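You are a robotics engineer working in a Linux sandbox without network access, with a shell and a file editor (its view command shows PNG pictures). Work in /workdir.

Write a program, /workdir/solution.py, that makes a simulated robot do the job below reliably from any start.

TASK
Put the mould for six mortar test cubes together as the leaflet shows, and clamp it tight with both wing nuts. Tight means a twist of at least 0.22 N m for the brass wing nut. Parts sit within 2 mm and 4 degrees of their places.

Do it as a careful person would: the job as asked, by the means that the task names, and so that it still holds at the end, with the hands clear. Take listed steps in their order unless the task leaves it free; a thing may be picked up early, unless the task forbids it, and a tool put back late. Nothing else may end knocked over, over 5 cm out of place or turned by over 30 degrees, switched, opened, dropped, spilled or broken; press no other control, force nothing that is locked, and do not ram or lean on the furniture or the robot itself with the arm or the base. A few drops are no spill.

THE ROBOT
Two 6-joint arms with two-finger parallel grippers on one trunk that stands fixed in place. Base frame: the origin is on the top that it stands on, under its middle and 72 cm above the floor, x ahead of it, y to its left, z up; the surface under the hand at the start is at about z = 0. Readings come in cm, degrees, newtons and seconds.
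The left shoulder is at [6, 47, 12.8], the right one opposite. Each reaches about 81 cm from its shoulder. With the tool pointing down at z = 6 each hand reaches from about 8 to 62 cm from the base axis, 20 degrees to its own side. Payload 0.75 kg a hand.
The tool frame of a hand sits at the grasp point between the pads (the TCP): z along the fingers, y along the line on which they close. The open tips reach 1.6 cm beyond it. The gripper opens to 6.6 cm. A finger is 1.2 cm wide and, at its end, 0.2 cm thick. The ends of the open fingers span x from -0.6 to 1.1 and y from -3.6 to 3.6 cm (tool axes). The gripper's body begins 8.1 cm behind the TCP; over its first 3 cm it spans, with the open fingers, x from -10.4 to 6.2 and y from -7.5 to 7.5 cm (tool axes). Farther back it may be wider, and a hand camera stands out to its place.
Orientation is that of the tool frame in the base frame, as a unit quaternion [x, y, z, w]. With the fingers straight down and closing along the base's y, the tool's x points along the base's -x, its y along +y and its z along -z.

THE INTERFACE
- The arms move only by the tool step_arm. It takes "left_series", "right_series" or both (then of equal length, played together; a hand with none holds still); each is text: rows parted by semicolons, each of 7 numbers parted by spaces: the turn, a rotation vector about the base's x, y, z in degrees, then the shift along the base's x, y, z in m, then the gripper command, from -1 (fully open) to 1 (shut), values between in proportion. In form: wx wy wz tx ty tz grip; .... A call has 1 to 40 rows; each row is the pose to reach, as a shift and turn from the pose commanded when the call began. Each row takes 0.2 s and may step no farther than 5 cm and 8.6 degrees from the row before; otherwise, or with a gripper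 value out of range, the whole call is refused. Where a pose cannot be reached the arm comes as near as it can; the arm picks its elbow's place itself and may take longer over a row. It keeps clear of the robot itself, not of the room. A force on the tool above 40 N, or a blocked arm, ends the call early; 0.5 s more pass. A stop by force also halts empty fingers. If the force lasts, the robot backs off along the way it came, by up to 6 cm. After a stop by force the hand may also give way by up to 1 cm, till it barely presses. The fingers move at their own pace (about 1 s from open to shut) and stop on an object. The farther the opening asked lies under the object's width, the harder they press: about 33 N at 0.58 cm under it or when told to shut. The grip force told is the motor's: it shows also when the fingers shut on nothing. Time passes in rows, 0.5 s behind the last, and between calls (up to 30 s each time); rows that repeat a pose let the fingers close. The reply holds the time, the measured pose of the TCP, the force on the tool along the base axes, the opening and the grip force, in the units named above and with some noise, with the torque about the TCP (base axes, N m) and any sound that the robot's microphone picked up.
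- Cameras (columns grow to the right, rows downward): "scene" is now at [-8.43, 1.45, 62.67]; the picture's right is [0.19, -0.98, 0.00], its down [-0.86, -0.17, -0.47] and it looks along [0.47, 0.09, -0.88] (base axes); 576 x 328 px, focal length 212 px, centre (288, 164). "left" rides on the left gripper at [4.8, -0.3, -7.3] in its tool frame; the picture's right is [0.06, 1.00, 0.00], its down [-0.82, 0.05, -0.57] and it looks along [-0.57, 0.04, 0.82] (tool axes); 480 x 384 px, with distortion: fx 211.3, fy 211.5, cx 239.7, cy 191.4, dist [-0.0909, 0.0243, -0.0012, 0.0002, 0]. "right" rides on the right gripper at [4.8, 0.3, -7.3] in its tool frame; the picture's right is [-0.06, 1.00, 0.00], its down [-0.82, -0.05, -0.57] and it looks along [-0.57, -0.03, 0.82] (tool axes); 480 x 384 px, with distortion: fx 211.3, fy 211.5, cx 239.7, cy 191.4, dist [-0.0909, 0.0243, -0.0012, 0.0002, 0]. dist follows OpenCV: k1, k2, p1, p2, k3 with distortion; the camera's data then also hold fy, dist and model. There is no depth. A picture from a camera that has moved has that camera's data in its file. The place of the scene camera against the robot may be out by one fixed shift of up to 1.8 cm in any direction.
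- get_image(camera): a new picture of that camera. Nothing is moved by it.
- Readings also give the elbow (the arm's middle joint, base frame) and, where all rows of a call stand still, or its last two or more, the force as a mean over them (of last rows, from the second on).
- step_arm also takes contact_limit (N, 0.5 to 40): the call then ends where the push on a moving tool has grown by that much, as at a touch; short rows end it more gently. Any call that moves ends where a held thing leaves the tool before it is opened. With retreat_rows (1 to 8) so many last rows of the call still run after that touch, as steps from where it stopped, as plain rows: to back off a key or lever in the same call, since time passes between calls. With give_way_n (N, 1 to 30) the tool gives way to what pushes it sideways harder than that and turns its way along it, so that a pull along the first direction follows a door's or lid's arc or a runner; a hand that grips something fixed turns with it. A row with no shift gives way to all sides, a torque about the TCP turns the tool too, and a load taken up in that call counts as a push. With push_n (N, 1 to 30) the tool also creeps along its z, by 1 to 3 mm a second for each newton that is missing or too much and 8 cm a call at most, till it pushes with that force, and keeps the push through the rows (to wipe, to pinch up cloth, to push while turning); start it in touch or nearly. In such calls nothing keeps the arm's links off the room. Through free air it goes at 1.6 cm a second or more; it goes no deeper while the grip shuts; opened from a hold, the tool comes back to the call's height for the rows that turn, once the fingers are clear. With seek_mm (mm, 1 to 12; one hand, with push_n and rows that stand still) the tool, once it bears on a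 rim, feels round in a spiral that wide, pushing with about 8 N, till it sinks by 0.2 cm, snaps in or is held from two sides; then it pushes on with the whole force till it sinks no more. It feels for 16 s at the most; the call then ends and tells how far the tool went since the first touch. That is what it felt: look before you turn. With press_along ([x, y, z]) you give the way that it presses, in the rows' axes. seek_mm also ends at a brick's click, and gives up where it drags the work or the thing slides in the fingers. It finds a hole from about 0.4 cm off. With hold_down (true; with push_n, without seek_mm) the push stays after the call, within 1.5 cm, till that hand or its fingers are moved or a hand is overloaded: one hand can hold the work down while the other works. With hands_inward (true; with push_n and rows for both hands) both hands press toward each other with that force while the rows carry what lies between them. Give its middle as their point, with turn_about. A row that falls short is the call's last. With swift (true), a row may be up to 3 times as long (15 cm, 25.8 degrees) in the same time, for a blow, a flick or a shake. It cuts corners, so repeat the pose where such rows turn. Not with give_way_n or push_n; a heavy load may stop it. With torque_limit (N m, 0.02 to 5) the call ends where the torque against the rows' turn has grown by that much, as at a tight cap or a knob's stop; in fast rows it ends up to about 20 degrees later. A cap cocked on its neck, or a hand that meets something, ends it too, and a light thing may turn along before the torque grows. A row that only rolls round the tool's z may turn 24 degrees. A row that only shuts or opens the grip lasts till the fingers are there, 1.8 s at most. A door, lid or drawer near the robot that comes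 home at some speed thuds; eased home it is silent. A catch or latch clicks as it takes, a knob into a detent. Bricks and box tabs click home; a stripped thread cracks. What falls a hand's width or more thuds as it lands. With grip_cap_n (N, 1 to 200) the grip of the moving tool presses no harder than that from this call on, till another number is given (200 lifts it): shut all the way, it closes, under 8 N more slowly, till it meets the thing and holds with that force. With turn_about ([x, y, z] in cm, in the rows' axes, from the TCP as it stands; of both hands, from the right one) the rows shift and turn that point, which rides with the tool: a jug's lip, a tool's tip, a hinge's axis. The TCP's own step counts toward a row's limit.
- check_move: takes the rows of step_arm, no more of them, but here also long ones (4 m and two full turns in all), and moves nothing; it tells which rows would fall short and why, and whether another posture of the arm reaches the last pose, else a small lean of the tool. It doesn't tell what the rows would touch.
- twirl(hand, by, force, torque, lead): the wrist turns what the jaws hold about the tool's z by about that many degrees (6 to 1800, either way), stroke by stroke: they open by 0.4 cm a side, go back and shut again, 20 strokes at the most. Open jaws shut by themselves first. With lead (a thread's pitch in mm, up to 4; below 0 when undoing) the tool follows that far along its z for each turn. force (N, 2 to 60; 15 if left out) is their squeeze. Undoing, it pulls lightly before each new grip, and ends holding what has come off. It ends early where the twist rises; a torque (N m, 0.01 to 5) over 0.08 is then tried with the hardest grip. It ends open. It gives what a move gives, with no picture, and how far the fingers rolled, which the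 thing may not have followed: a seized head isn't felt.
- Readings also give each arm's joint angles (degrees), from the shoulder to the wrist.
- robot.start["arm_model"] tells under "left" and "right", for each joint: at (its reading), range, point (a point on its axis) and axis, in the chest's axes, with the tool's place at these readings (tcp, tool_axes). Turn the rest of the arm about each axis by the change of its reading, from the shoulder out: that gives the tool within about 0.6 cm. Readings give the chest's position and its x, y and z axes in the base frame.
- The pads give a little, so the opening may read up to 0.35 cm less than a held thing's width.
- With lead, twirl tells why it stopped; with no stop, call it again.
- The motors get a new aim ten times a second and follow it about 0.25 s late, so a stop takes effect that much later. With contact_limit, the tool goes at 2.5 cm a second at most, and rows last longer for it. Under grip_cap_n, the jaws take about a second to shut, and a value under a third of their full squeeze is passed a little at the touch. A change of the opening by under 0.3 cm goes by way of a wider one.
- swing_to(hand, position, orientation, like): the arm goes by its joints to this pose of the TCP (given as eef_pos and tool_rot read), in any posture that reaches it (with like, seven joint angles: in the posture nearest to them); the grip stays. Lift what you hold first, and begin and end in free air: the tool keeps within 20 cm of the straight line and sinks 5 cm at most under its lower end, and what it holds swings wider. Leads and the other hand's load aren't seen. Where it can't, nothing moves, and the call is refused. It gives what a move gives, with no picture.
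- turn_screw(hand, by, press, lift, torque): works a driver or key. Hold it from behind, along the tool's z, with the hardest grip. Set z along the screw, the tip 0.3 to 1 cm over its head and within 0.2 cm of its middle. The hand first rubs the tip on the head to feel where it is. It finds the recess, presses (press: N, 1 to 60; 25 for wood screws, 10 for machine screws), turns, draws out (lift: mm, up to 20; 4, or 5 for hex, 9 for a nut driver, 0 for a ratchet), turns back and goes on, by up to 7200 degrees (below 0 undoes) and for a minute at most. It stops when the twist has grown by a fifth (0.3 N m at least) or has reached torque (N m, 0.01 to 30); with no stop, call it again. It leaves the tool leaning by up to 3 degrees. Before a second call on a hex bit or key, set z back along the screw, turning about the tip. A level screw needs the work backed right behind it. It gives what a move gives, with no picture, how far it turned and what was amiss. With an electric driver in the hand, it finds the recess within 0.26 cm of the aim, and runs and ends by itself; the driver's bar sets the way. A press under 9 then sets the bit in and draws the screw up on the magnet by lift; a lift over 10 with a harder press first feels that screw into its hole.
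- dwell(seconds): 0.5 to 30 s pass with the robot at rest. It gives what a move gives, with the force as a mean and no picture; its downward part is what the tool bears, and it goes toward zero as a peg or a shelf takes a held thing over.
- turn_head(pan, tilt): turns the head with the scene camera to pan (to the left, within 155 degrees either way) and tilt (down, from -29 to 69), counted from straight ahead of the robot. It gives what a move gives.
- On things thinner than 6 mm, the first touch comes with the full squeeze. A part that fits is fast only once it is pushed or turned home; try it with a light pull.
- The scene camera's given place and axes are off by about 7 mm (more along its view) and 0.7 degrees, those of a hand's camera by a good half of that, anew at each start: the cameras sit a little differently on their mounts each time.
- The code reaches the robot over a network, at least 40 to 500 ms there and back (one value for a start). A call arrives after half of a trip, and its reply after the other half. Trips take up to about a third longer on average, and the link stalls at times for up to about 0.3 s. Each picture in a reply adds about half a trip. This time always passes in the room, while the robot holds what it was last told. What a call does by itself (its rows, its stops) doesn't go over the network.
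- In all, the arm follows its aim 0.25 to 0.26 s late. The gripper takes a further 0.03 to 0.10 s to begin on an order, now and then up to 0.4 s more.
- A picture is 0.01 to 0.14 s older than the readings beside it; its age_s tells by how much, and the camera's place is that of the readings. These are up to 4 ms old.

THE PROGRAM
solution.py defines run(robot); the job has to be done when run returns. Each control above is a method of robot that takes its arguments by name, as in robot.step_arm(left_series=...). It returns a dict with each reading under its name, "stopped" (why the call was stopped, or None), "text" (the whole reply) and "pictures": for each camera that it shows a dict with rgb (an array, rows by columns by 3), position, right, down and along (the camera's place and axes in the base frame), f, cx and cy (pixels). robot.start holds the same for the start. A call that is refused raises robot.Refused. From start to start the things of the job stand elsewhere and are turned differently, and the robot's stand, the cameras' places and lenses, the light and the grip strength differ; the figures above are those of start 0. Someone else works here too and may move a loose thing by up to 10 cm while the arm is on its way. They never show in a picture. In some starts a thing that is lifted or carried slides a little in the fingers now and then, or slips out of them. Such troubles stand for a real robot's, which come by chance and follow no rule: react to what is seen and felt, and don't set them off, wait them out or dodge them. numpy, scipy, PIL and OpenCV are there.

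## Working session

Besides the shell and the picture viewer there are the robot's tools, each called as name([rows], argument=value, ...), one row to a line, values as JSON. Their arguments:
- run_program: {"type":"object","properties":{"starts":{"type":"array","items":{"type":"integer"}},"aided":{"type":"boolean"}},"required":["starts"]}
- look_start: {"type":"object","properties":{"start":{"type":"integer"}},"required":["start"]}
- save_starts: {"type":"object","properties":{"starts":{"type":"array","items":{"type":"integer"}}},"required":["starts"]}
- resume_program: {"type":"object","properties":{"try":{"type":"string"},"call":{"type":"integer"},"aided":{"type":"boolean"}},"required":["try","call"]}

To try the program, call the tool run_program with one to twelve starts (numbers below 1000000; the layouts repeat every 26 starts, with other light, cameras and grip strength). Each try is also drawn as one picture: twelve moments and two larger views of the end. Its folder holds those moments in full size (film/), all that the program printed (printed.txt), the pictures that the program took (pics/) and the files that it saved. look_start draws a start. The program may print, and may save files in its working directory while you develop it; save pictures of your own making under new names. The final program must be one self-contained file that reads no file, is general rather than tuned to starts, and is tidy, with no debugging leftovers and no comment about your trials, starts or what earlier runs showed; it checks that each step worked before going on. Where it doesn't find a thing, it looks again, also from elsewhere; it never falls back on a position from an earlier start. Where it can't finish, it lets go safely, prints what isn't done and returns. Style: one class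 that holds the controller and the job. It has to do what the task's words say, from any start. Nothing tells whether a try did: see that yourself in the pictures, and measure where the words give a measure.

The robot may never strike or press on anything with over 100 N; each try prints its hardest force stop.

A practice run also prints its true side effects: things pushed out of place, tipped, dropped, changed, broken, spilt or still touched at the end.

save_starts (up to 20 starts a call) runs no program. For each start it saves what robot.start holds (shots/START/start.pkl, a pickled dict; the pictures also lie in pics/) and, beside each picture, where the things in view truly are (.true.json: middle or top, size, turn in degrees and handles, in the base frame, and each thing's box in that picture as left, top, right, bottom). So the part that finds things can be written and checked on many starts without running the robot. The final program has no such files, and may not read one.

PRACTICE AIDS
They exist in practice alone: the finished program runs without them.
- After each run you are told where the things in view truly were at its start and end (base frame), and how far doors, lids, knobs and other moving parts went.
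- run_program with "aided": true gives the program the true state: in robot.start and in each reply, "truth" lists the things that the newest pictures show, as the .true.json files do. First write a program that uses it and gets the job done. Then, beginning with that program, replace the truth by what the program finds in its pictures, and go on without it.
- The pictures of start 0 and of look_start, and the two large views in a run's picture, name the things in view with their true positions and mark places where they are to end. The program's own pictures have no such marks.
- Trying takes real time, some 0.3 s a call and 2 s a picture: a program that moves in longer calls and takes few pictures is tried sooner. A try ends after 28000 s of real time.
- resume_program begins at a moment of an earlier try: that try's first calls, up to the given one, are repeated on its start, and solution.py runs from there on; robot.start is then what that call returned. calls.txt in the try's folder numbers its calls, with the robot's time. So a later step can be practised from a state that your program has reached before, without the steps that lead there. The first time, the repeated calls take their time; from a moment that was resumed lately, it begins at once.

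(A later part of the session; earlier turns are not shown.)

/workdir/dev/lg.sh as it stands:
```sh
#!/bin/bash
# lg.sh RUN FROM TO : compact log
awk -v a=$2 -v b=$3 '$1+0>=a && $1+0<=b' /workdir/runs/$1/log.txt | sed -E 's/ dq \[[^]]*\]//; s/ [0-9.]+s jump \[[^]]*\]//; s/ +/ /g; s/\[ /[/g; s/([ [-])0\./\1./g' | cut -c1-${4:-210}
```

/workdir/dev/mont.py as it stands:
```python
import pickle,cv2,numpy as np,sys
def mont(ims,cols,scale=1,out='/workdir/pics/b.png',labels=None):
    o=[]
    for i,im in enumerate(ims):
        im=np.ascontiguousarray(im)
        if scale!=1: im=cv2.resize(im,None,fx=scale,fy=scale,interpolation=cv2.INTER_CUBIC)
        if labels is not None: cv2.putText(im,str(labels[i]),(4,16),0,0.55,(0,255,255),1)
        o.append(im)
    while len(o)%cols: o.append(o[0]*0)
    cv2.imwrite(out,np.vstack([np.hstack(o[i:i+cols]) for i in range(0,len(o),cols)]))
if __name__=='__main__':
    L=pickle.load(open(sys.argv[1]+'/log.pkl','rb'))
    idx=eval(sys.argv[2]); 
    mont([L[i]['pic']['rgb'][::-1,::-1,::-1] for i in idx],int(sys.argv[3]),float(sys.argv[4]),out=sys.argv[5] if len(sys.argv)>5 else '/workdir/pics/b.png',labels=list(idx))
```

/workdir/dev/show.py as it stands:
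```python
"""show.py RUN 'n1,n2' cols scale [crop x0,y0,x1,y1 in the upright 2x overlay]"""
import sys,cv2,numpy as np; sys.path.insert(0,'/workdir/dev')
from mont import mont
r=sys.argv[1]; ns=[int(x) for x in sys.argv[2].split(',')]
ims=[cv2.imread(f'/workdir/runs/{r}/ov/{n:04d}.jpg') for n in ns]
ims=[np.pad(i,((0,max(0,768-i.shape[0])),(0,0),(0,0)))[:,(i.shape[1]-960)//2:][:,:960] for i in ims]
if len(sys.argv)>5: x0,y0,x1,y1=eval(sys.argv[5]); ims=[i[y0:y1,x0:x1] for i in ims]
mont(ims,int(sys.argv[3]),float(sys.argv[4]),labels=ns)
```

run_program(starts=[38,15,31,30,14,18,19,20], aided=true)

```text
start 38: the program ran to its end; ended at 2688 s after 1143 calls; force stops 10, the hardest at 58 N; side effects: mould nut is still touched; picture: runs/028_start38/film.png
truly, at the start (base frame, cm): mould base middle [25.2, -0.4, 4.1], turned -86.0 degrees; outer mould wall middle [12.9, 22.5, 2.5], turned -87.0 degrees; outer mould wall middle [26.8, 29.7, 2.5], turned -93.0 degrees; middle mould wall middle [35.8, 24.9, 2.5], turned -82.0 degrees; mould partition middle [19.2, -18.7, 2.9], turned -90.0 degrees; mould partition middle [19.2, -22.9, 2.9], turned -90.0 degrees; mould partition middle [19.2, -27.1, 2.9], turned -90.0 degrees; mould partition middle [19.2, -31.3, 2.9], turned -90.0 degrees; mould partition middle [27.8, -18.7, 2.9], turned -90.0 degrees; mould partition middle [27.8, -22.9, 2.9], turned -90.0 degrees; mould partition middle [27.8, -27.1, 2.9], turned -90.0 degrees; mould partition middle [27.8, -31.3, 2.9], turned -90.0 degrees; mould yoke middle [33.6, -37.3, 0.9], turned -85.0 degrees; mould yoke middle [31.7, -47.1, 0.9], turned -67.0 degrees; brass wing nut middle [9.1, 8.6, 1.2], turned -94.0 degrees; brass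 wing nut middle [20.9, 21.3, 1.2], turned -60.0 degrees
truly, at the end (base frame, cm): mould base middle [23.6, -3.3, 4.1], turned -91.0 degrees; outer mould wall middle [29.8, -3.5, 3.5], turned 89.0 degrees; outer mould wall middle [17.4, -3.2, 3.5], turned -91.0 degrees; middle mould wall middle [23.6, -3.3, 3.5], turned -91.0 degrees; mould partition middle [26.8, -0.6, 3.5], turned -92.0 degrees; mould partition middle [26.7, -6.2, 3.5], turned -92.0 degrees; mould partition middle [26.6, -11.8, 3.5], turned -92.0 degrees; mould partition middle [26.9, 5.0, 3.5], turned 87.0 degrees; mould partition middle [20.7, 5.2, 3.5], turned -90.0 degrees; mould partition middle [20.6, -0.4, 3.5], turned -91.0 degrees; mould partition middle [20.6, -6.0, 3.5], turned -91.0 degrees; mould partition middle [20.5, -11.7, 3.5], turned -89.0 degrees; mould yoke middle [23.9, 7.5, 6.1], turned 89.0 degrees; mould yoke middle [23.3, -14.1, 6.1], turned 89.0 degrees; brass wing nut middle [23.4, -14.1, 8.1], turned 114.0 degrees; brass wing nut middle [23.9, 7.5, 8.1], turned -110.0 degrees
induced middle wall
39 lost middle wall send
induced partition
169 lost partition send
963 lost nut expect
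989 lost nut expect
1023 lost nut expect
1050 lost nut expect
1096 lost nut expect
Stopped, as the right arm was stopped on its way: stopped in row 5 (right hand): the force on the tool passed its limit at 41 N (the readings are from after the stop); the commanded pose is now the measured one. Not done: the wing nuts.
end call 1143 t2688 cpu753

start 15: the program ran to its end; ended at 1816 s after 916 calls; force stops 0; side effects: none; picture: runs/028_start15/film.png
truly, at the start (base frame, cm): mould base middle [26.0, 13.5, 4.1], turned -94.0 degrees; outer mould wall middle [25.3, 47.3, 2.5], turned -90.0 degrees; outer mould wall middle [40.6, 40.9, 2.5], turned -79.0 degrees; middle mould wall middle [32.0, 46.3, 2.5], turned -94.0 degrees; mould partition middle [19.2, -3.7, 2.9], turned -90.0 degrees; mould partition middle [19.2, -7.9, 2.9], turned -90.0 degrees; mould partition middle [19.2, -12.1, 2.9], turned -90.0 degrees; mould partition middle [19.2, -16.3, 2.9], turned -90.0 degrees; mould partition middle [27.8, -3.7, 2.9], turned -90.0 degrees; mould partition middle [27.8, -7.9, 2.9], turned -90.0 degrees; mould partition middle [27.8, -12.1, 2.9], turned -90.0 degrees; mould partition middle [27.8, -16.3, 2.9], turned -90.0 degrees; mould yoke middle [38.3, -23.6, 0.9], turned -93.0 degrees; mould yoke middle [17.5, -30.6, 0.9], turned -52.0 degrees; brass wing nut middle [13.2, 24.2, 1.2], turned -69.0 degrees; brass wing nut middle [3.7, 31.1, 1.2], turned -65.0 degrees
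truly, at the end (base frame, cm): mould base middle [25.9, 13.6, 4.1], turned -94.0 degrees; outer mould wall middle [32.2, 13.2, 3.5], turned 86.0 degrees; outer mould wall middle [19.7, 13.9, 3.5], turned -94.0 degrees; middle mould wall middle [25.9, 13.5, 3.5], turned -94.0 degrees; mould partition middle [29.5, 21.7, 3.5], turned -94.0 degrees; mould partition middle [29.2, 16.2, 3.5], turned -93.0 degrees; mould partition middle [28.8, 10.6, 3.5], turned -93.0 degrees; mould partition middle [28.5, 5.0, 3.5], turned -93.0 degrees; mould partition middle [23.3, 22.1, 3.5], turned -93.0 degrees; mould partition middle [23.0, 16.5, 3.5], turned -94.0 degrees; mould partition middle [22.6, 10.9, 3.5], turned -94.0 degrees; mould partition middle [22.3, 5.4, 3.5], turned -94.0 degrees; mould yoke middle [26.7, 24.3, 6.1], turned 87.0 degrees; mould yoke middle [25.3, 2.7, 6.1], turned -94.0 degrees; brass wing nut middle [25.3, 2.8, 8.1], turned 63.0 degrees; brass wing nut middle [26.6, 24.3, 8.1], turned -101.0 degrees
525 lost nut play
865 lost nut expect
The mould is put together and both wing nuts are tight.
end call 916 t1816 cpu360

start 31: the program ran to its end; ended at 1974 s after 974 calls; force stops 1, the hardest at 48 N; side effects: none; picture: runs/028_start31/film.png
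truly, at the start (base frame, cm): mould base middle [30.4, 0.2, 4.1], turned -103.0 degrees; outer mould wall middle [25.8, 29.6, 2.5], turned -93.0 degrees; outer mould wall middle [32.7, 29.2, 2.5], turned -89.0 degrees; middle mould wall middle [44.8, 27.6, 2.5], turned -60.0 degrees; mould partition middle [24.2, -18.7, 2.9], turned -90.0 degrees; mould partition middle [24.2, -22.9, 2.9], turned -90.0 degrees; mould partition middle [24.2, -27.1, 2.9], turned -90.0 degrees; mould partition middle [24.2, -31.3, 2.9], turned -90.0 degrees; mould partition middle [32.8, -18.7, 2.9], turned -90.0 degrees; mould partition middle [32.8, -22.9, 2.9], turned -90.0 degrees; mould partition middle [32.8, -27.1, 2.9], turned -90.0 degrees; mould partition middle [32.8, -31.3, 2.9], turned -90.0 degrees; mould yoke middle [28.0, -38.1, 0.9], turned -84.0 degrees; mould yoke middle [24.7, -45.7, 0.9], turned -113.0 degrees; brass wing nut middle [15.5, 17.0, 1.2], turned -118.0 degrees; brass wing nut middle [10.3, 21.4, 1.2], turned -99.0 degrees
truly, at the end (base frame, cm): mould base middle [30.4, 0.2, 4.1], turned -103.0 degrees; outer mould wall middle [24.4, 1.6, 3.5], turned -103.0 degrees; outer mould wall middle [36.5, -1.2, 3.5], turned 77.0 degrees; middle mould wall middle [30.3, 0.2, 3.5], turned -103.0 degrees; mould partition middle [35.2, 7.7, 3.5], turned -102.0 degrees; mould partition middle [34.1, 2.2, 3.5], turned -103.0 degrees; mould partition middle [32.8, -3.2, 3.5], turned -102.0 degrees; mould partition middle [31.5, -8.7, 3.5], turned -103.0 degrees; mould partition middle [29.2, 9.0, 3.5], turned -103.0 degrees; mould partition middle [27.9, 3.6, 3.5], turned -103.0 degrees; mould partition middle [26.8, -1.9, 3.5], turned -103.0 degrees;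 mould partition middle [25.6, -7.3, 3.5], turned -103.0 degrees; mould yoke middle [32.7, 10.8, 6.1], turned 77.0 degrees; mould yoke middle [28.0, -10.4, 6.1], turned -103.0 degrees; brass wing nut middle [28.0, -10.3, 8.1], turned 102.0 degrees; brass wing nut middle [32.7, 10.7, 8.1], turned -101.0 degrees
induced outer wall
75 lost outer wall send
induced partition
227 lost partition send
The mould is put together and both wing nuts are tight.
end call 974 t1974 cpu431

start 30: the program ran to its end; ended at 2358 s after 865 calls; force stops 0; side effects: none; picture: runs/028_start30/film.png
truly, at the start (base frame, cm): mould base middle [25.5, 10.5, 4.1], turned -99.0 degrees; outer mould wall middle [41.5, 35.2, 2.5], turned -89.0 degrees; outer mould wall middle [29.2, 41.5, 2.5], turned -104.0 degrees; middle mould wall middle [45.7, 29.1, 2.5], turned -90.0 degrees; mould partition middle [24.2, -8.7, 2.9], turned -90.0 degrees; mould partition middle [24.2, -12.9, 2.9], turned -90.0 degrees; mould partition middle [24.2, -17.1, 2.9], turned -90.0 degrees; mould partition middle [24.2, -21.3, 2.9], turned -90.0 degrees; mould partition middle [32.8, -8.7, 2.9], turned -90.0 degrees; mould partition middle [32.8, -12.9, 2.9], turned -90.0 degrees; mould partition middle [32.8, -17.1, 2.9], turned -90.0 degrees; mould partition middle [32.8, -21.3, 2.9], turned -90.0 degrees; mould yoke middle [32.3, -27.2, 0.9], turned -88.0 degrees; mould yoke middle [35.0, -33.5, 0.9], turned -82.0 degrees; brass wing nut middle [12.4, 26.2, 1.2], turned -73.0 degrees; brass wing nut middle [21.0, 40.8, 1.2], turned -127.0 degrees
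truly, at the end (base frame, cm): mould base middle [24.9, 11.0, 4.1], turned -102.0 degrees; outer mould wall middle [18.9, 12.3, 3.5], turned -102.0 degrees; outer mould wall middle [30.9, 9.6, 3.5], turned 78.0 degrees; middle mould wall middle [24.9, 10.9, 3.5], turned -102.0 degrees; mould partition middle [29.8, 18.5, 3.5], turned -103.0 degrees; mould partition middle [28.5, 13.1, 3.5], turned -102.0 degrees; mould partition middle [27.2, 7.6, 3.5], turned -102.0 degrees; mould partition middle [26.1, 2.1, 3.5], turned -102.0 degrees; mould partition middle [23.7, 19.8, 3.5], turned -103.0 degrees; mould partition middle [22.5, 14.4, 3.5], turned -102.0 degrees; mould partition middle [21.3, 8.9, 3.5], turned -102.0 degrees; mould partition middle [20.1, 3.4, 3.5], turned -103.0 degrees; mould yoke middle [27.2, 21.5, 6.1], turned 75.0 degrees; mould yoke middle [22.6, 0.5, 6.1], turned -102.0 degrees; brass wing nut middle [22.6, 0.4, 8.1], turned -30.0 degrees; brass wing nut middle [21.0, 40.8, 1.2], turned -127.0 degrees
627 lost nut expect
653 lost nut send
672 lost nut expect
691 lost nut expect
710 lost nut expect
729 lost nut expect
748 lost nut expect
767 lost nut expect
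786 lost nut expect
805 lost nut expect
824 lost nut expect
843 lost nut expect
862 lost nut expect
Stopped, as the nut goes astray again and again. Not done: the wing nuts.
end call 865 t2358 cpu889

start 14: the program ran to its end; ended at 765 s after 343 calls; force stops 0; side effects: none; picture: runs/028_start14/film.png
truly, at the start (base frame, cm): mould base middle [29.5, 1.0, 4.1], turned -91.0 degrees; outer mould wall middle [26.5, 30.5, 2.5], turned -93.0 degrees; outer mould wall middle [34.0, 30.1, 2.5], turned -89.0 degrees; middle mould wall middle [44.7, 29.6, 2.5], turned -69.0 degrees; mould partition middle [24.2, -18.7, 2.9], turned -90.0 degrees; mould partition middle [24.2, -22.9, 2.9], turned -90.0 degrees; mould partition middle [24.2, -27.1, 2.9], turned -90.0 degrees; mould partition middle [24.2, -31.3, 2.9], turned -90.0 degrees; mould partition middle [32.8, -18.7, 2.9], turned -90.0 degrees; mould partition middle [32.8, -22.9, 2.9], turned -90.0 degrees; mould partition middle [32.8, -27.1, 2.9], turned -90.0 degrees; mould partition middle [32.8, -31.3, 2.9], turned -90.0 degrees; mould yoke middle [36.1, -35.9, 0.9], turned -87.0 degrees; mould yoke middle [25.4, -47.1, 0.9], turned -63.0 degrees; brass wing nut middle [18.0, 19.5, 1.2], turned -86.0 degrees; brass wing nut middle [15.7, 27.3, 1.2], turned -104.0 degrees
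truly, at the end (base frame, cm): mould base middle [29.5, 1.0, 4.1], turned -91.0 degrees; outer mould wall middle [35.7, 0.8, 3.5], turned 89.0 degrees; outer mould wall middle [23.3, 1.1, 3.5], turned -91.0 degrees; middle mould wall middle [29.5, 1.0, 3.5], turned -92.0 degrees; mould partition middle [32.5, 2.7, 6.3], turned -89.0 degrees; mould partition middle [32.6, -1.9, 3.5], turned -91.0 degrees; mould partition middle [32.3, -7.5, 3.5], turned -91.0 degrees; mould partition middle [32.8, 9.3, 3.5], turned 89.0 degrees; mould partition middle [32.8, -18.7, 2.9], turned -90.0 degrees; mould partition middle [32.8, -22.9, 2.9], turned -90.0 degrees; mould partition middle [32.8, -27.1, 2.9], turned -90.0 degrees; mould partition middle [32.8, -31.3, 2.9], turned -90.0 degrees; mould yoke middle [36.1, -35.9, 0.9], turned -87.0 degrees; mould yoke middle [25.4, -47.1, 0.9], turned -63.0 degrees; brass wing nut middle [18.0, 19.5, 1.2], turned -86.0 degrees; brass wing nut middle [15.7, 27.3, 1.2], turned -104.0 degrees
induced partition
145 lost partition send
328 lost partition expect
Stopped, as no hand can bring the partition to its place. Not done: the partitions, the yokes, the wing nuts.
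end call 343 t765 cpu230

start 18: the program ran to its end; ended at 1908 s after 939 calls; force stops 0; side effects: none; picture: runs/028_start18/film.png
truly, at the start (base frame, cm): mould base middle [24.3, 0.2, 4.1], turned -95.0 degrees; outer mould wall middle [25.2, 28.1, 2.5], turned -90.0 degrees; outer mould wall middle [30.5, 31.7, 2.5], turned -77.0 degrees; middle mould wall middle [44.0, 31.3, 2.5], turned -57.0 degrees; mould partition middle [24.2, -18.7, 2.9], turned -90.0 degrees; mould partition middle [24.2, -22.9, 2.9], turned -90.0 degrees; mould partition middle [24.2, -27.1, 2.9], turned -90.0 degrees; mould partition middle [24.2, -31.3, 2.9], turned -90.0 degrees; mould partition middle [32.8, -18.7, 2.9], turned -90.0 degrees; mould partition middle [32.8, -22.9, 2.9], turned -90.0 degrees; mould partition middle [32.8, -27.1, 2.9], turned -90.0 degrees; mould partition middle [32.8, -31.3, 2.9], turned -90.0 degrees; mould yoke middle [33.3, -37.9, 0.9], turned -95.0 degrees; mould yoke middle [33.2, -46.2, 0.9], turned -93.0 degrees; brass wing nut middle [17.3, 19.8, 1.2], turned -105.0 degrees; brass wing nut middle [13.9, 29.6, 1.2], turned -118.0 degrees
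truly, at the end (base frame, cm): mould base middle [24.3, 0.2, 4.1], turned -95.0 degrees; outer mould wall middle [30.5, -0.4, 3.5], turned 85.0 degrees; outer mould wall middle [18.1, 0.7, 3.5], turned -95.0 degrees; middle mould wall middle [24.3, 0.2, 3.5], turned -95.0 degrees; mould partition middle [28.1, 8.2, 3.5], turned -95.0 degrees; mould partition middle [27.7, 2.6, 3.5], turned -95.0 degrees; mould partition middle [27.1, -3.0, 3.5], turned -95.0 degrees; mould partition middle [26.5, -8.5, 3.5], turned -95.0 degrees; mould partition middle [21.9, 8.8, 3.5], turned -96.0 degrees; mould partition middle [21.5, 3.2, 3.5], turned -95.0 degrees; mould partition middle [20.9, -2.3, 3.5], turned -96.0 degrees; mould partition middle [20.5, -7.9, 3.5], turned -96.0 degrees; mould yoke middle [25.3, 11.0, 6.1], turned 85.0 degrees; mould yoke middle [23.3, -10.6, 6.1], turned -95.0 degrees; brass wing nut middle [23.3, -10.6, 8.1], turned -49.0 degrees; brass wing nut middle [25.3, 10.9, 8.1], turned 132.0 degrees
induced outer wall
75 lost outer wall send
320 lost partition send
induced nut
589 lost nut send
The mould is put together and both wing nuts are tight.
end call 939 t1908 cpu401

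start 19: the program ran to its end; ended at 2250 s after 977 calls; force stops 1, the hardest at 46 N; side effects: none; picture: runs/028_start19/film.png
truly, at the start (base frame, cm): mould base middle [21.1, 3.6, 4.1], turned -82.0 degrees; outer mould wall middle [23.0, 36.8, 2.5], turned -93.0 degrees; outer mould wall middle [40.5, 26.7, 2.5], turned -99.0 degrees; middle mould wall middle [28.6, 36.7, 2.5], turned -98.0 degrees; mould partition middle [19.2, -13.7, 2.9], turned -90.0 degrees; mould partition middle [19.2, -17.9, 2.9], turned -90.0 degrees; mould partition middle [19.2, -22.1, 2.9], turned -90.0 degrees; mould partition middle [19.2, -26.3, 2.9], turned -90.0 degrees; mould partition middle [27.8, -13.7, 2.9], turned -90.0 degrees; mould partition middle [27.8, -17.9, 2.9], turned -90.0 degrees; mould partition middle [27.8, -22.1, 2.9], turned -90.0 degrees; mould partition middle [27.8, -26.3, 2.9], turned -90.0 degrees; mould yoke middle [30.6, -32.1, 0.9], turned -82.0 degrees; mould yoke middle [35.5, -41.7, 0.9], turned -56.0 degrees; brass wing nut middle [11.3, 26.6, 1.2], turned -88.0 degrees; brass wing nut middle [7.0, 19.9, 1.2], turned -69.0 degrees
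truly, at the end (base frame, cm): mould base middle [21.1, 3.7, 4.1], turned -82.0 degrees; outer mould wall middle [15.0, 2.9, 3.5], turned -82.0 degrees; outer mould wall middle [27.2, 4.5, 3.5], turned 98.0 degrees; middle mould wall middle [21.1, 3.7, 3.5], turned -82.0 degrees; mould partition middle [23.0, 12.4, 3.5], turned -82.0 degrees; mould partition middle [23.8, 6.9, 3.5], turned -82.0 degrees; mould partition middle [25.4, -4.2, 3.5], turned -82.0 degrees; mould partition middle [24.6, 1.3, 3.5], turned -82.0 degrees; mould partition middle [16.9, 11.6, 3.5], turned -82.0 degrees; mould partition middle [17.6, 6.1, 3.5], turned -82.0 degrees; mould partition middle [18.4, 0.5, 3.5], turned -82.0 degrees; mould partition middle [19.3, -5.1, 3.5], turned -82.0 degrees; mould yoke middle [22.6, -7.0, 6.1], turned -83.0 degrees; mould yoke middle [19.7, 14.3, 6.1], turned 98.0 degrees; brass wing nut middle [19.6, 14.4, 8.1], turned 113.0 degrees; brass wing nut middle [22.6, -7.0, 8.1], turned -32.0 degrees
induced partition
142 lost partition send
induced partition
178 lost partition send
328 lost partition take
The mould is put together and both wing nuts are tight.
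end call 977 t2250 cpu544

start 20: the program ran to its end; ended at 2576 s after 1147 calls; force stops 0; side effects: none; picture: runs/028_start20/film.png
truly, at the start (base frame, cm): mould base middle [26.2, -0.3, 4.1], turned -81.0 degrees; outer mould wall middle [22.6, 29.8, 2.5], turned -84.0 degrees; outer mould wall middle [36.8, 28.2, 2.5], turned -87.0 degrees; middle mould wall middle [28.6, 31.2, 2.5], turned -89.0 degrees; mould partition middle [19.2, -18.7, 2.9], turned -90.0 degrees; mould partition middle [19.2, -22.9, 2.9], turned -90.0 degrees; mould partition middle [19.2, -27.1, 2.9], turned -90.0 degrees; mould partition middle [19.2, -31.3, 2.9], turned -90.0 degrees; mould partition middle [27.8, -18.7, 2.9], turned -90.0 degrees; mould partition middle [27.8, -22.9, 2.9], turned -90.0 degrees; mould partition middle [27.8, -27.1, 2.9], turned -90.0 degrees; mould partition middle [27.8, -31.3, 2.9], turned -90.0 degrees; mould yoke middle [25.5, -37.3, 0.9], turned -78.0 degrees; mould yoke middle [37.3, -46.2, 0.9], turned -104.0 degrees; brass wing nut middle [7.2, 15.5, 1.2], turned -85.0 degrees; brass wing nut middle [16.6, 20.3, 1.2], turned -94.0 degrees
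truly, at the end (base frame, cm): mould base middle [26.0, -0.6, 4.1], turned -82.0 degrees; outer mould wall middle [19.9, -1.4, 3.5], turned -82.0 degrees; outer mould wall middle [32.1, 0.4, 3.5], turned 98.0 degrees; middle mould wall middle [26.0, -0.5, 3.5], turned -81.0 degrees; mould partition middle [27.8, 8.2, 3.5], turned -82.0 degrees; mould partition middle [28.7, 2.7, 3.5], turned -82.0 degrees; mould partition middle [29.5, -2.9, 3.5], turned -82.0 degrees; mould partition middle [30.3, -8.4, 3.5], turned -82.0 degrees; mould partition middle [21.8, 7.3, 3.5], turned -82.0 degrees; mould partition middle [22.6, 1.8, 3.5], turned -82.0 degrees; mould partition middle [23.4, -3.7, 3.5], turned -82.0 degrees; mould partition middle [24.2, -9.3, 3.5], turned -82.0 degrees; mould yoke middle [27.5, -11.2, 6.1], turned -82.0 degrees; mould yoke middle [24.4, 10.1, 6.1], turned 99.0 degrees; brass wing nut middle [24.5, 10.1, 8.1], turned 66.0 degrees; brass wing nut middle [27.6, -11.2, 8.1], turned 120.0 degrees
148 lost partition take
478 lost yoke take
811 lost nut expect
839 lost nut expect
868 lost nut expect
1092 lost nut expect
The mould is put together and both wing nuts are tight.
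end call 1147 t2576 cpu651
```

```bash
cd /workdir; cat > dev/ev.sh <<'E'
#!/bin/bash
# ev.sh RUN FROM TO [width]: events only
/workdir/dev/lg.sh $1 $2 $3 400 | grep -v " see \| mv .*\] $\|leads\| found \| chose \| choose " | sed -E 's/ t[0-9]+ / /; s/stopped in row [0-9]+ \((left|right) hand\): //; s/ \(the readings.*//; s/; the commanded.*//; s/ err \[[^]]*\]//' | cut -c1-${4:-130}
E
chmod +x dev/ev.sh; dev/ev.sh 028_start20 590 880 | awk '{printf "%s | ", $0} NR%3==0{print ""}'
```

```text
590 grip yoke 2.36 [.03 -.05 -.03 -.04 -.01 -.02] | 605 offset [-.03 -.02 2.64 .31 .01 .10] | 607 lowered 1.20 [-.03 .07 1.21 .22 -.04 .03] | 
609 lowered .60 [-.02 -.02 .59 -.25 -.11 .05] | 613 seated? yoke [-.01 -.01 .03 -.01 -.04 .02] | 614 CHECKPOINT yokes | 
626 INDUCED yaw -6 | 632 INDUCED yaw 3 | 632 plan nut left .00 4.00 .00 left .03 4.00 .00 True [24.26 10.24 7.02] | 
643 grip nut 3.87 [-.04 .04 .08 -.07 -.16 -.05] | 659 offset [.04 .05 1.65 -.17 .05 .21] | 661 lowered .40 [-.05 .02 .81 -.98 .01 -.13] | 
663 nut [-.02 -.01 .82 -.17 -.01 -.26] | 671 nut [.01 .04 .77 .11 -.14 -73.56] | 671 yoke .69 2.86 | 
685 nut [.01 -.01 .74 .14 -.02 106.48] | 693 nut [-.03 -.01 .79 .28 .03 54.94] | 693 yoke .79 .26 | 
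699 nut [.03 -.04 .70 .15 -.08 -83.44] | 699 yoke .88 .25 | 705 nut [.03 -.04 .64 -.09 -.16 96.76] | 
705 yoke .88 .23 | 711 nut [.02 -.03 .58 .16 -.09 -83.16] | 711 yoke .88 .22 | 
717 nut [.03 -.03 .51 -.11 -.13 97.23] | 717 yoke .88 .22 | 723 nut [.02 -.03 .46 .14 -.06 -82.82] | 
723 yoke .88 .21 | 729 nut [.03 -.03 .39 -.09 -.15 96.48] | 729 yoke .87 .21 | 
735 nut [.02 -.03 .33 .13 -.02 -83.06] | 735 yoke .88 .21 | 741 nut [.03 -.03 .27 -.09 -.16 97.46] | 
741 yoke .88 .20 | 748 nut [.02 -.03 .21 .13 -.06 -83.51] | 748 yoke .88 .20 | 
754 nut [.02 -.03 .15 -.09 -.14 96.50] | 754 yoke .88 .20 | 762 nut [.03 -.00 .11 .22 -.08 -58.94] | 
762 yoke .84 .20 | 793 twists [.00 .00 .01 .04 .03 -.01 .05 .03 .05 .15 .04 .05 .15 .13 .11 .18 .18 .13 .16 .12 .09 .10 .10 .06 .09 .05 .02 .06] 1.48 | 796 nut [-.00 -.02 .02 -.02 .31 -162.24] | 
803 nut [.02 -.03 .03 .10 -.38 143.40] | 803 yoke .87 .22 | 811 LOST nut 15 [24.29 10.20 6.90] ['fill' 'mount' 'screw_down' 'unhand_nut' 'expect'] None | 
824 chosen True .83 [-.25 .97 .02 24.17 -.97 -.25 -.01 10.28 -.01 -.02 1.00 7.07] | 831 nut [.01 -.01 .01 .02 -.00 -113.71] | 839 LOST nut 15 [24.23 10.25 7.07] ['fill' 'mount' 'screw_down' 'unhand_nut' 'expect'] None | 
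853 chosen True .81 [.36 -.93 .01 24.16 .93 .36 -.01 10.29 .00 .01 1.00 7.11] | 860 nut [.00 .01 .04 .04 .11 59.83] | 868 LOST nut 15 [24.20 10.30 7.13] ['fill' 'mount' 'screw_down' 'unhand_nut' 'expect'] None | 
```

```bash
cd /workdir && sed -n '755,766p;794,812p;829,840p' runs/028_start20/calls.txt | sed 's/ s / /' | tr '\n' ';'; echo; dev/lg.sh 028_start20 754 812 200 | grep -v "choose"; python3 dev/show.py 028_start20 762,764,796,799,803,811 3 0.5; ls runs/028_start20/ov | awk '$1+0>=754 && $1+0<=812' | grep jpg | tr '\n' ' '
```

```text
755 1556.7 step_arm;756 1556.8 get_image;757 1559.1 step_arm;758 1560.7 step_arm;759 1568.7 step_arm;760 1569.5 swing_to;761 1570.9 step_arm;762 1571.0 get_image;763 1574.0 step_arm;764 1574.1 get_image;765 1576.1 step_arm;766 1577.3 step_arm;794 1622.1 swing_to;795 1623.5 step_arm;796 1623.6 get_image;797 1632.0 step_arm;798 1632.2 get_image;799 1634.6 step_arm;800 1636.0 step_arm;801 1640.6 step_arm;802 1642.0 step_arm;803 1642.1 get_image;804 1652.0 step_arm;805 1652.1 get_image;806 1654.3 step_arm;807 1655.7 step_arm;808 1665.8 step_arm;809 1666.7 swing_to;810 1668.3 step_arm;811 1668.4 get_image;812 1680.0 step_arm;829 1744.8 step_arm;830 1744.9 get_image;831 1746.0 get_image;832 1749.1 step_arm;833 1749.2 get_image;834 1752.6 step_arm;835 1754.1 step_arm;836 1761.2 step_arm;837 1762.0 swing_to;838 1763.6 step_arm;839 1763.8 get_image;840 1777.4 step_arm;
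754 t1552 chose .8s pl0:80/93 pa3:85/62 pa4:80/101 pa5:75/76 pa9:88/16 mi10:70/124 ou11:67/44 ou12:87/89 yo14:88/110 nu15:88/81
754 t1552 nut [.02 -.03 .15 -.09 -.14 96.50]
754 t1552 yoke .88 .20
756 t1557 see l pl0:86/49 pa3:81/22 pa4:89/21 pa5:89/29 pa7:45/24 pa8:72/99 pa9:80/100 mi10:81/152 ou11:77/28 ou12:87/35 yo14:89/111 nu15:86/81 nu16:83/57 
757 t1559 mv l 2 at [24.28 10.18 9.31] err [.02 -.05 .01 -.16 .00 .09] F [-3.30 7.80 .60] 
762 t1571 chose .6s pl0:86/93 pa4:79/48 pa5:72/79 pa8:72/13 pa9:89/14 ou11:73/86 ou12:83/123 yo14:84/174 nu15:88/83 nu16:89/65
762 t1571 nut [.03 -.00 .11 .22 -.08 -58.94]
762 t1571 yoke .84 .20
764 t1574 see l pl0:82/71 pa2:88/12 pa3:89/14 pa4:88/23 pa5:90/19 pa9:89/35 mi10:81/78 ou11:75/52 ou12:75/100 yo13:87/47 yo14:89/164 nu15:88/64 
765 t1576 mv l 2 at [24.45 10.18 9.24] err [-.00 .16 -.03 .20 .01 -.02] F [-6.40 13.90 -2.40] 
766 t1577 mv l 2 at [24.39 10.03 9.23] err [-.07 .01 -.03 .19 -.02 .06] F [-5.80 15.00 -1.60] 
793 t1621 twists [.00 .00 .01 .04 .03 -.01 .05 .03 .05 .15 .04 .05 .15 .13 .11 .18 .18 .13 .16 .12 .09 .10 .10 .06 .09 .05 .02 .06] 1.48
796 t1624 chose .6s pl0:87/94 pa3:84/64 pa4:77/112 pa5:77/81 pa9:85/16 mi10:65/42 ou11:75/62 ou12:80/101 yo14:75/93 nu15:31/81 nu16:88/60
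796 t1624 chose 5.2s pl0:87/94 pa3:84/64 pa4:77/112 pa5:77/81 pa9:86/20 mi10:64/42 ou11:75/62 ou12:81/102 yo14:76/104 nu15:89/65 nu16:88/60
796 t1624 nut [-.00 -.02 .02 -.02 .31 -162.24]
798 t1632 see l pl0:71/80 pa2:86/13 pa3:90/14 pa4:83/27 pa5:90/17 pa8:74/17 pa9:89/12 mi10:85/95 ou11:77/33 ou12:81/109 yo13:85/86 yo14:83/149 nu15:86/82 
799 t1635 mv l 2 at [24.34 10.28 9.22] err [.09 .04 .03 .09 -.09 -.02] F [7.70 -17.30 -1.10] 
803 t1642 chose .6s pl0:73/83 pa3:84/49 pa4:76/102 pa5:78/81 pa9:89/17 mi10:66/127 ou11:68/41 ou12:86/82 yo14:84/111 nu15:25/80
803 t1642 chose 5.3s pl0:88/86 pa3:84/50 pa4:77/102 pa5:78/81 pa9:87/21 mi10:70/122 ou11:68/42 ou12:86/82 yo14:87/109 nu15:85/79
803 t1642 nut [.02 -.03 .03 .10 -.38 143.40]
803 t1642 yoke .87 .22
805 t1652 see l pa4:85/92 pa5:67/46 pa9:71/103 mi10:76/113 ou11:75/44 ou12:87/113 yo14:88/167 nu15:88/82 
806 t1654 mv l 2 at [24.18 10.35 9.15] err [-.07 .13 -.04 -.12 .22 .21] F [-6.00 13.80 -1.20] 
811 t1668 chose .6s pl0:84/92 pa4:76/51 pa5:74/80 pa8:72/14 pa9:75/15 mi10:73/14 ou11:66/83 ou12:81/128 yo14:82/169 nu15:22/82 nu16:88/67
811 t1668 chose 4.5s pl0:83/91 pa4:76/52 pa5:74/81 pa8:75/14 pa9:89/14 mi10:72/23 ou11:70/82 ou12:82/128 yo14:82/168 nu15:57/77 nu16:88/67
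811 t1668 LOST nut 15 [24.29 10.20 6.90] ['fill' 'mount' 'screw_down' 'unhand_nut' 'expect'] None
0754.jpg 0756.jpg 0762.jpg 0764.jpg 0796.jpg 0798.jpg 0803.jpg 0805.jpg 0811.jpg [ WARN:0@0.041] global loadsave.cpp:275 findDecoder imread_('/workdir/runs/028_start20/ov/0799.jpg'): can't open/read file: check file path/integrity
Traceback (most recent call last):
  File "/workdir/dev/show.py", line 6, in <module>
    ims=[np.pad(i,((0,max(0,768-i.shape[0])),(0,0),(0,0)))[:,(i.shape[1]-960)//2:][:,:960] for i in ims]
                                ^^^^^^^
AttributeError: 'NoneType' object has no attribute 'shape'
```

```bash
cd /workdir; ls; ls runs | tail -30; wc -l src/*.py
```

```text
dev
pics
runs
shots
solution.py
src
start0
006_start21
006_start5
006_start8
007_start0
007_start21
008_start0
008_start21
009_start0
026_start0
026_start10
026_start15
026_start2
026_start24
026_start7
027_start15
027_start27
027_start29
027_start30
027_start31
027_start34
027_start37
027_start38
028_start14
028_start15
028_start18
028_start19
028_start20
028_start30
028_start31
028_start38
   545 src/p1_geometry.py
   429 src/p2_core.py
   200 src/p3_motion.py
   735 src/p4_job.py
  1909 total
```

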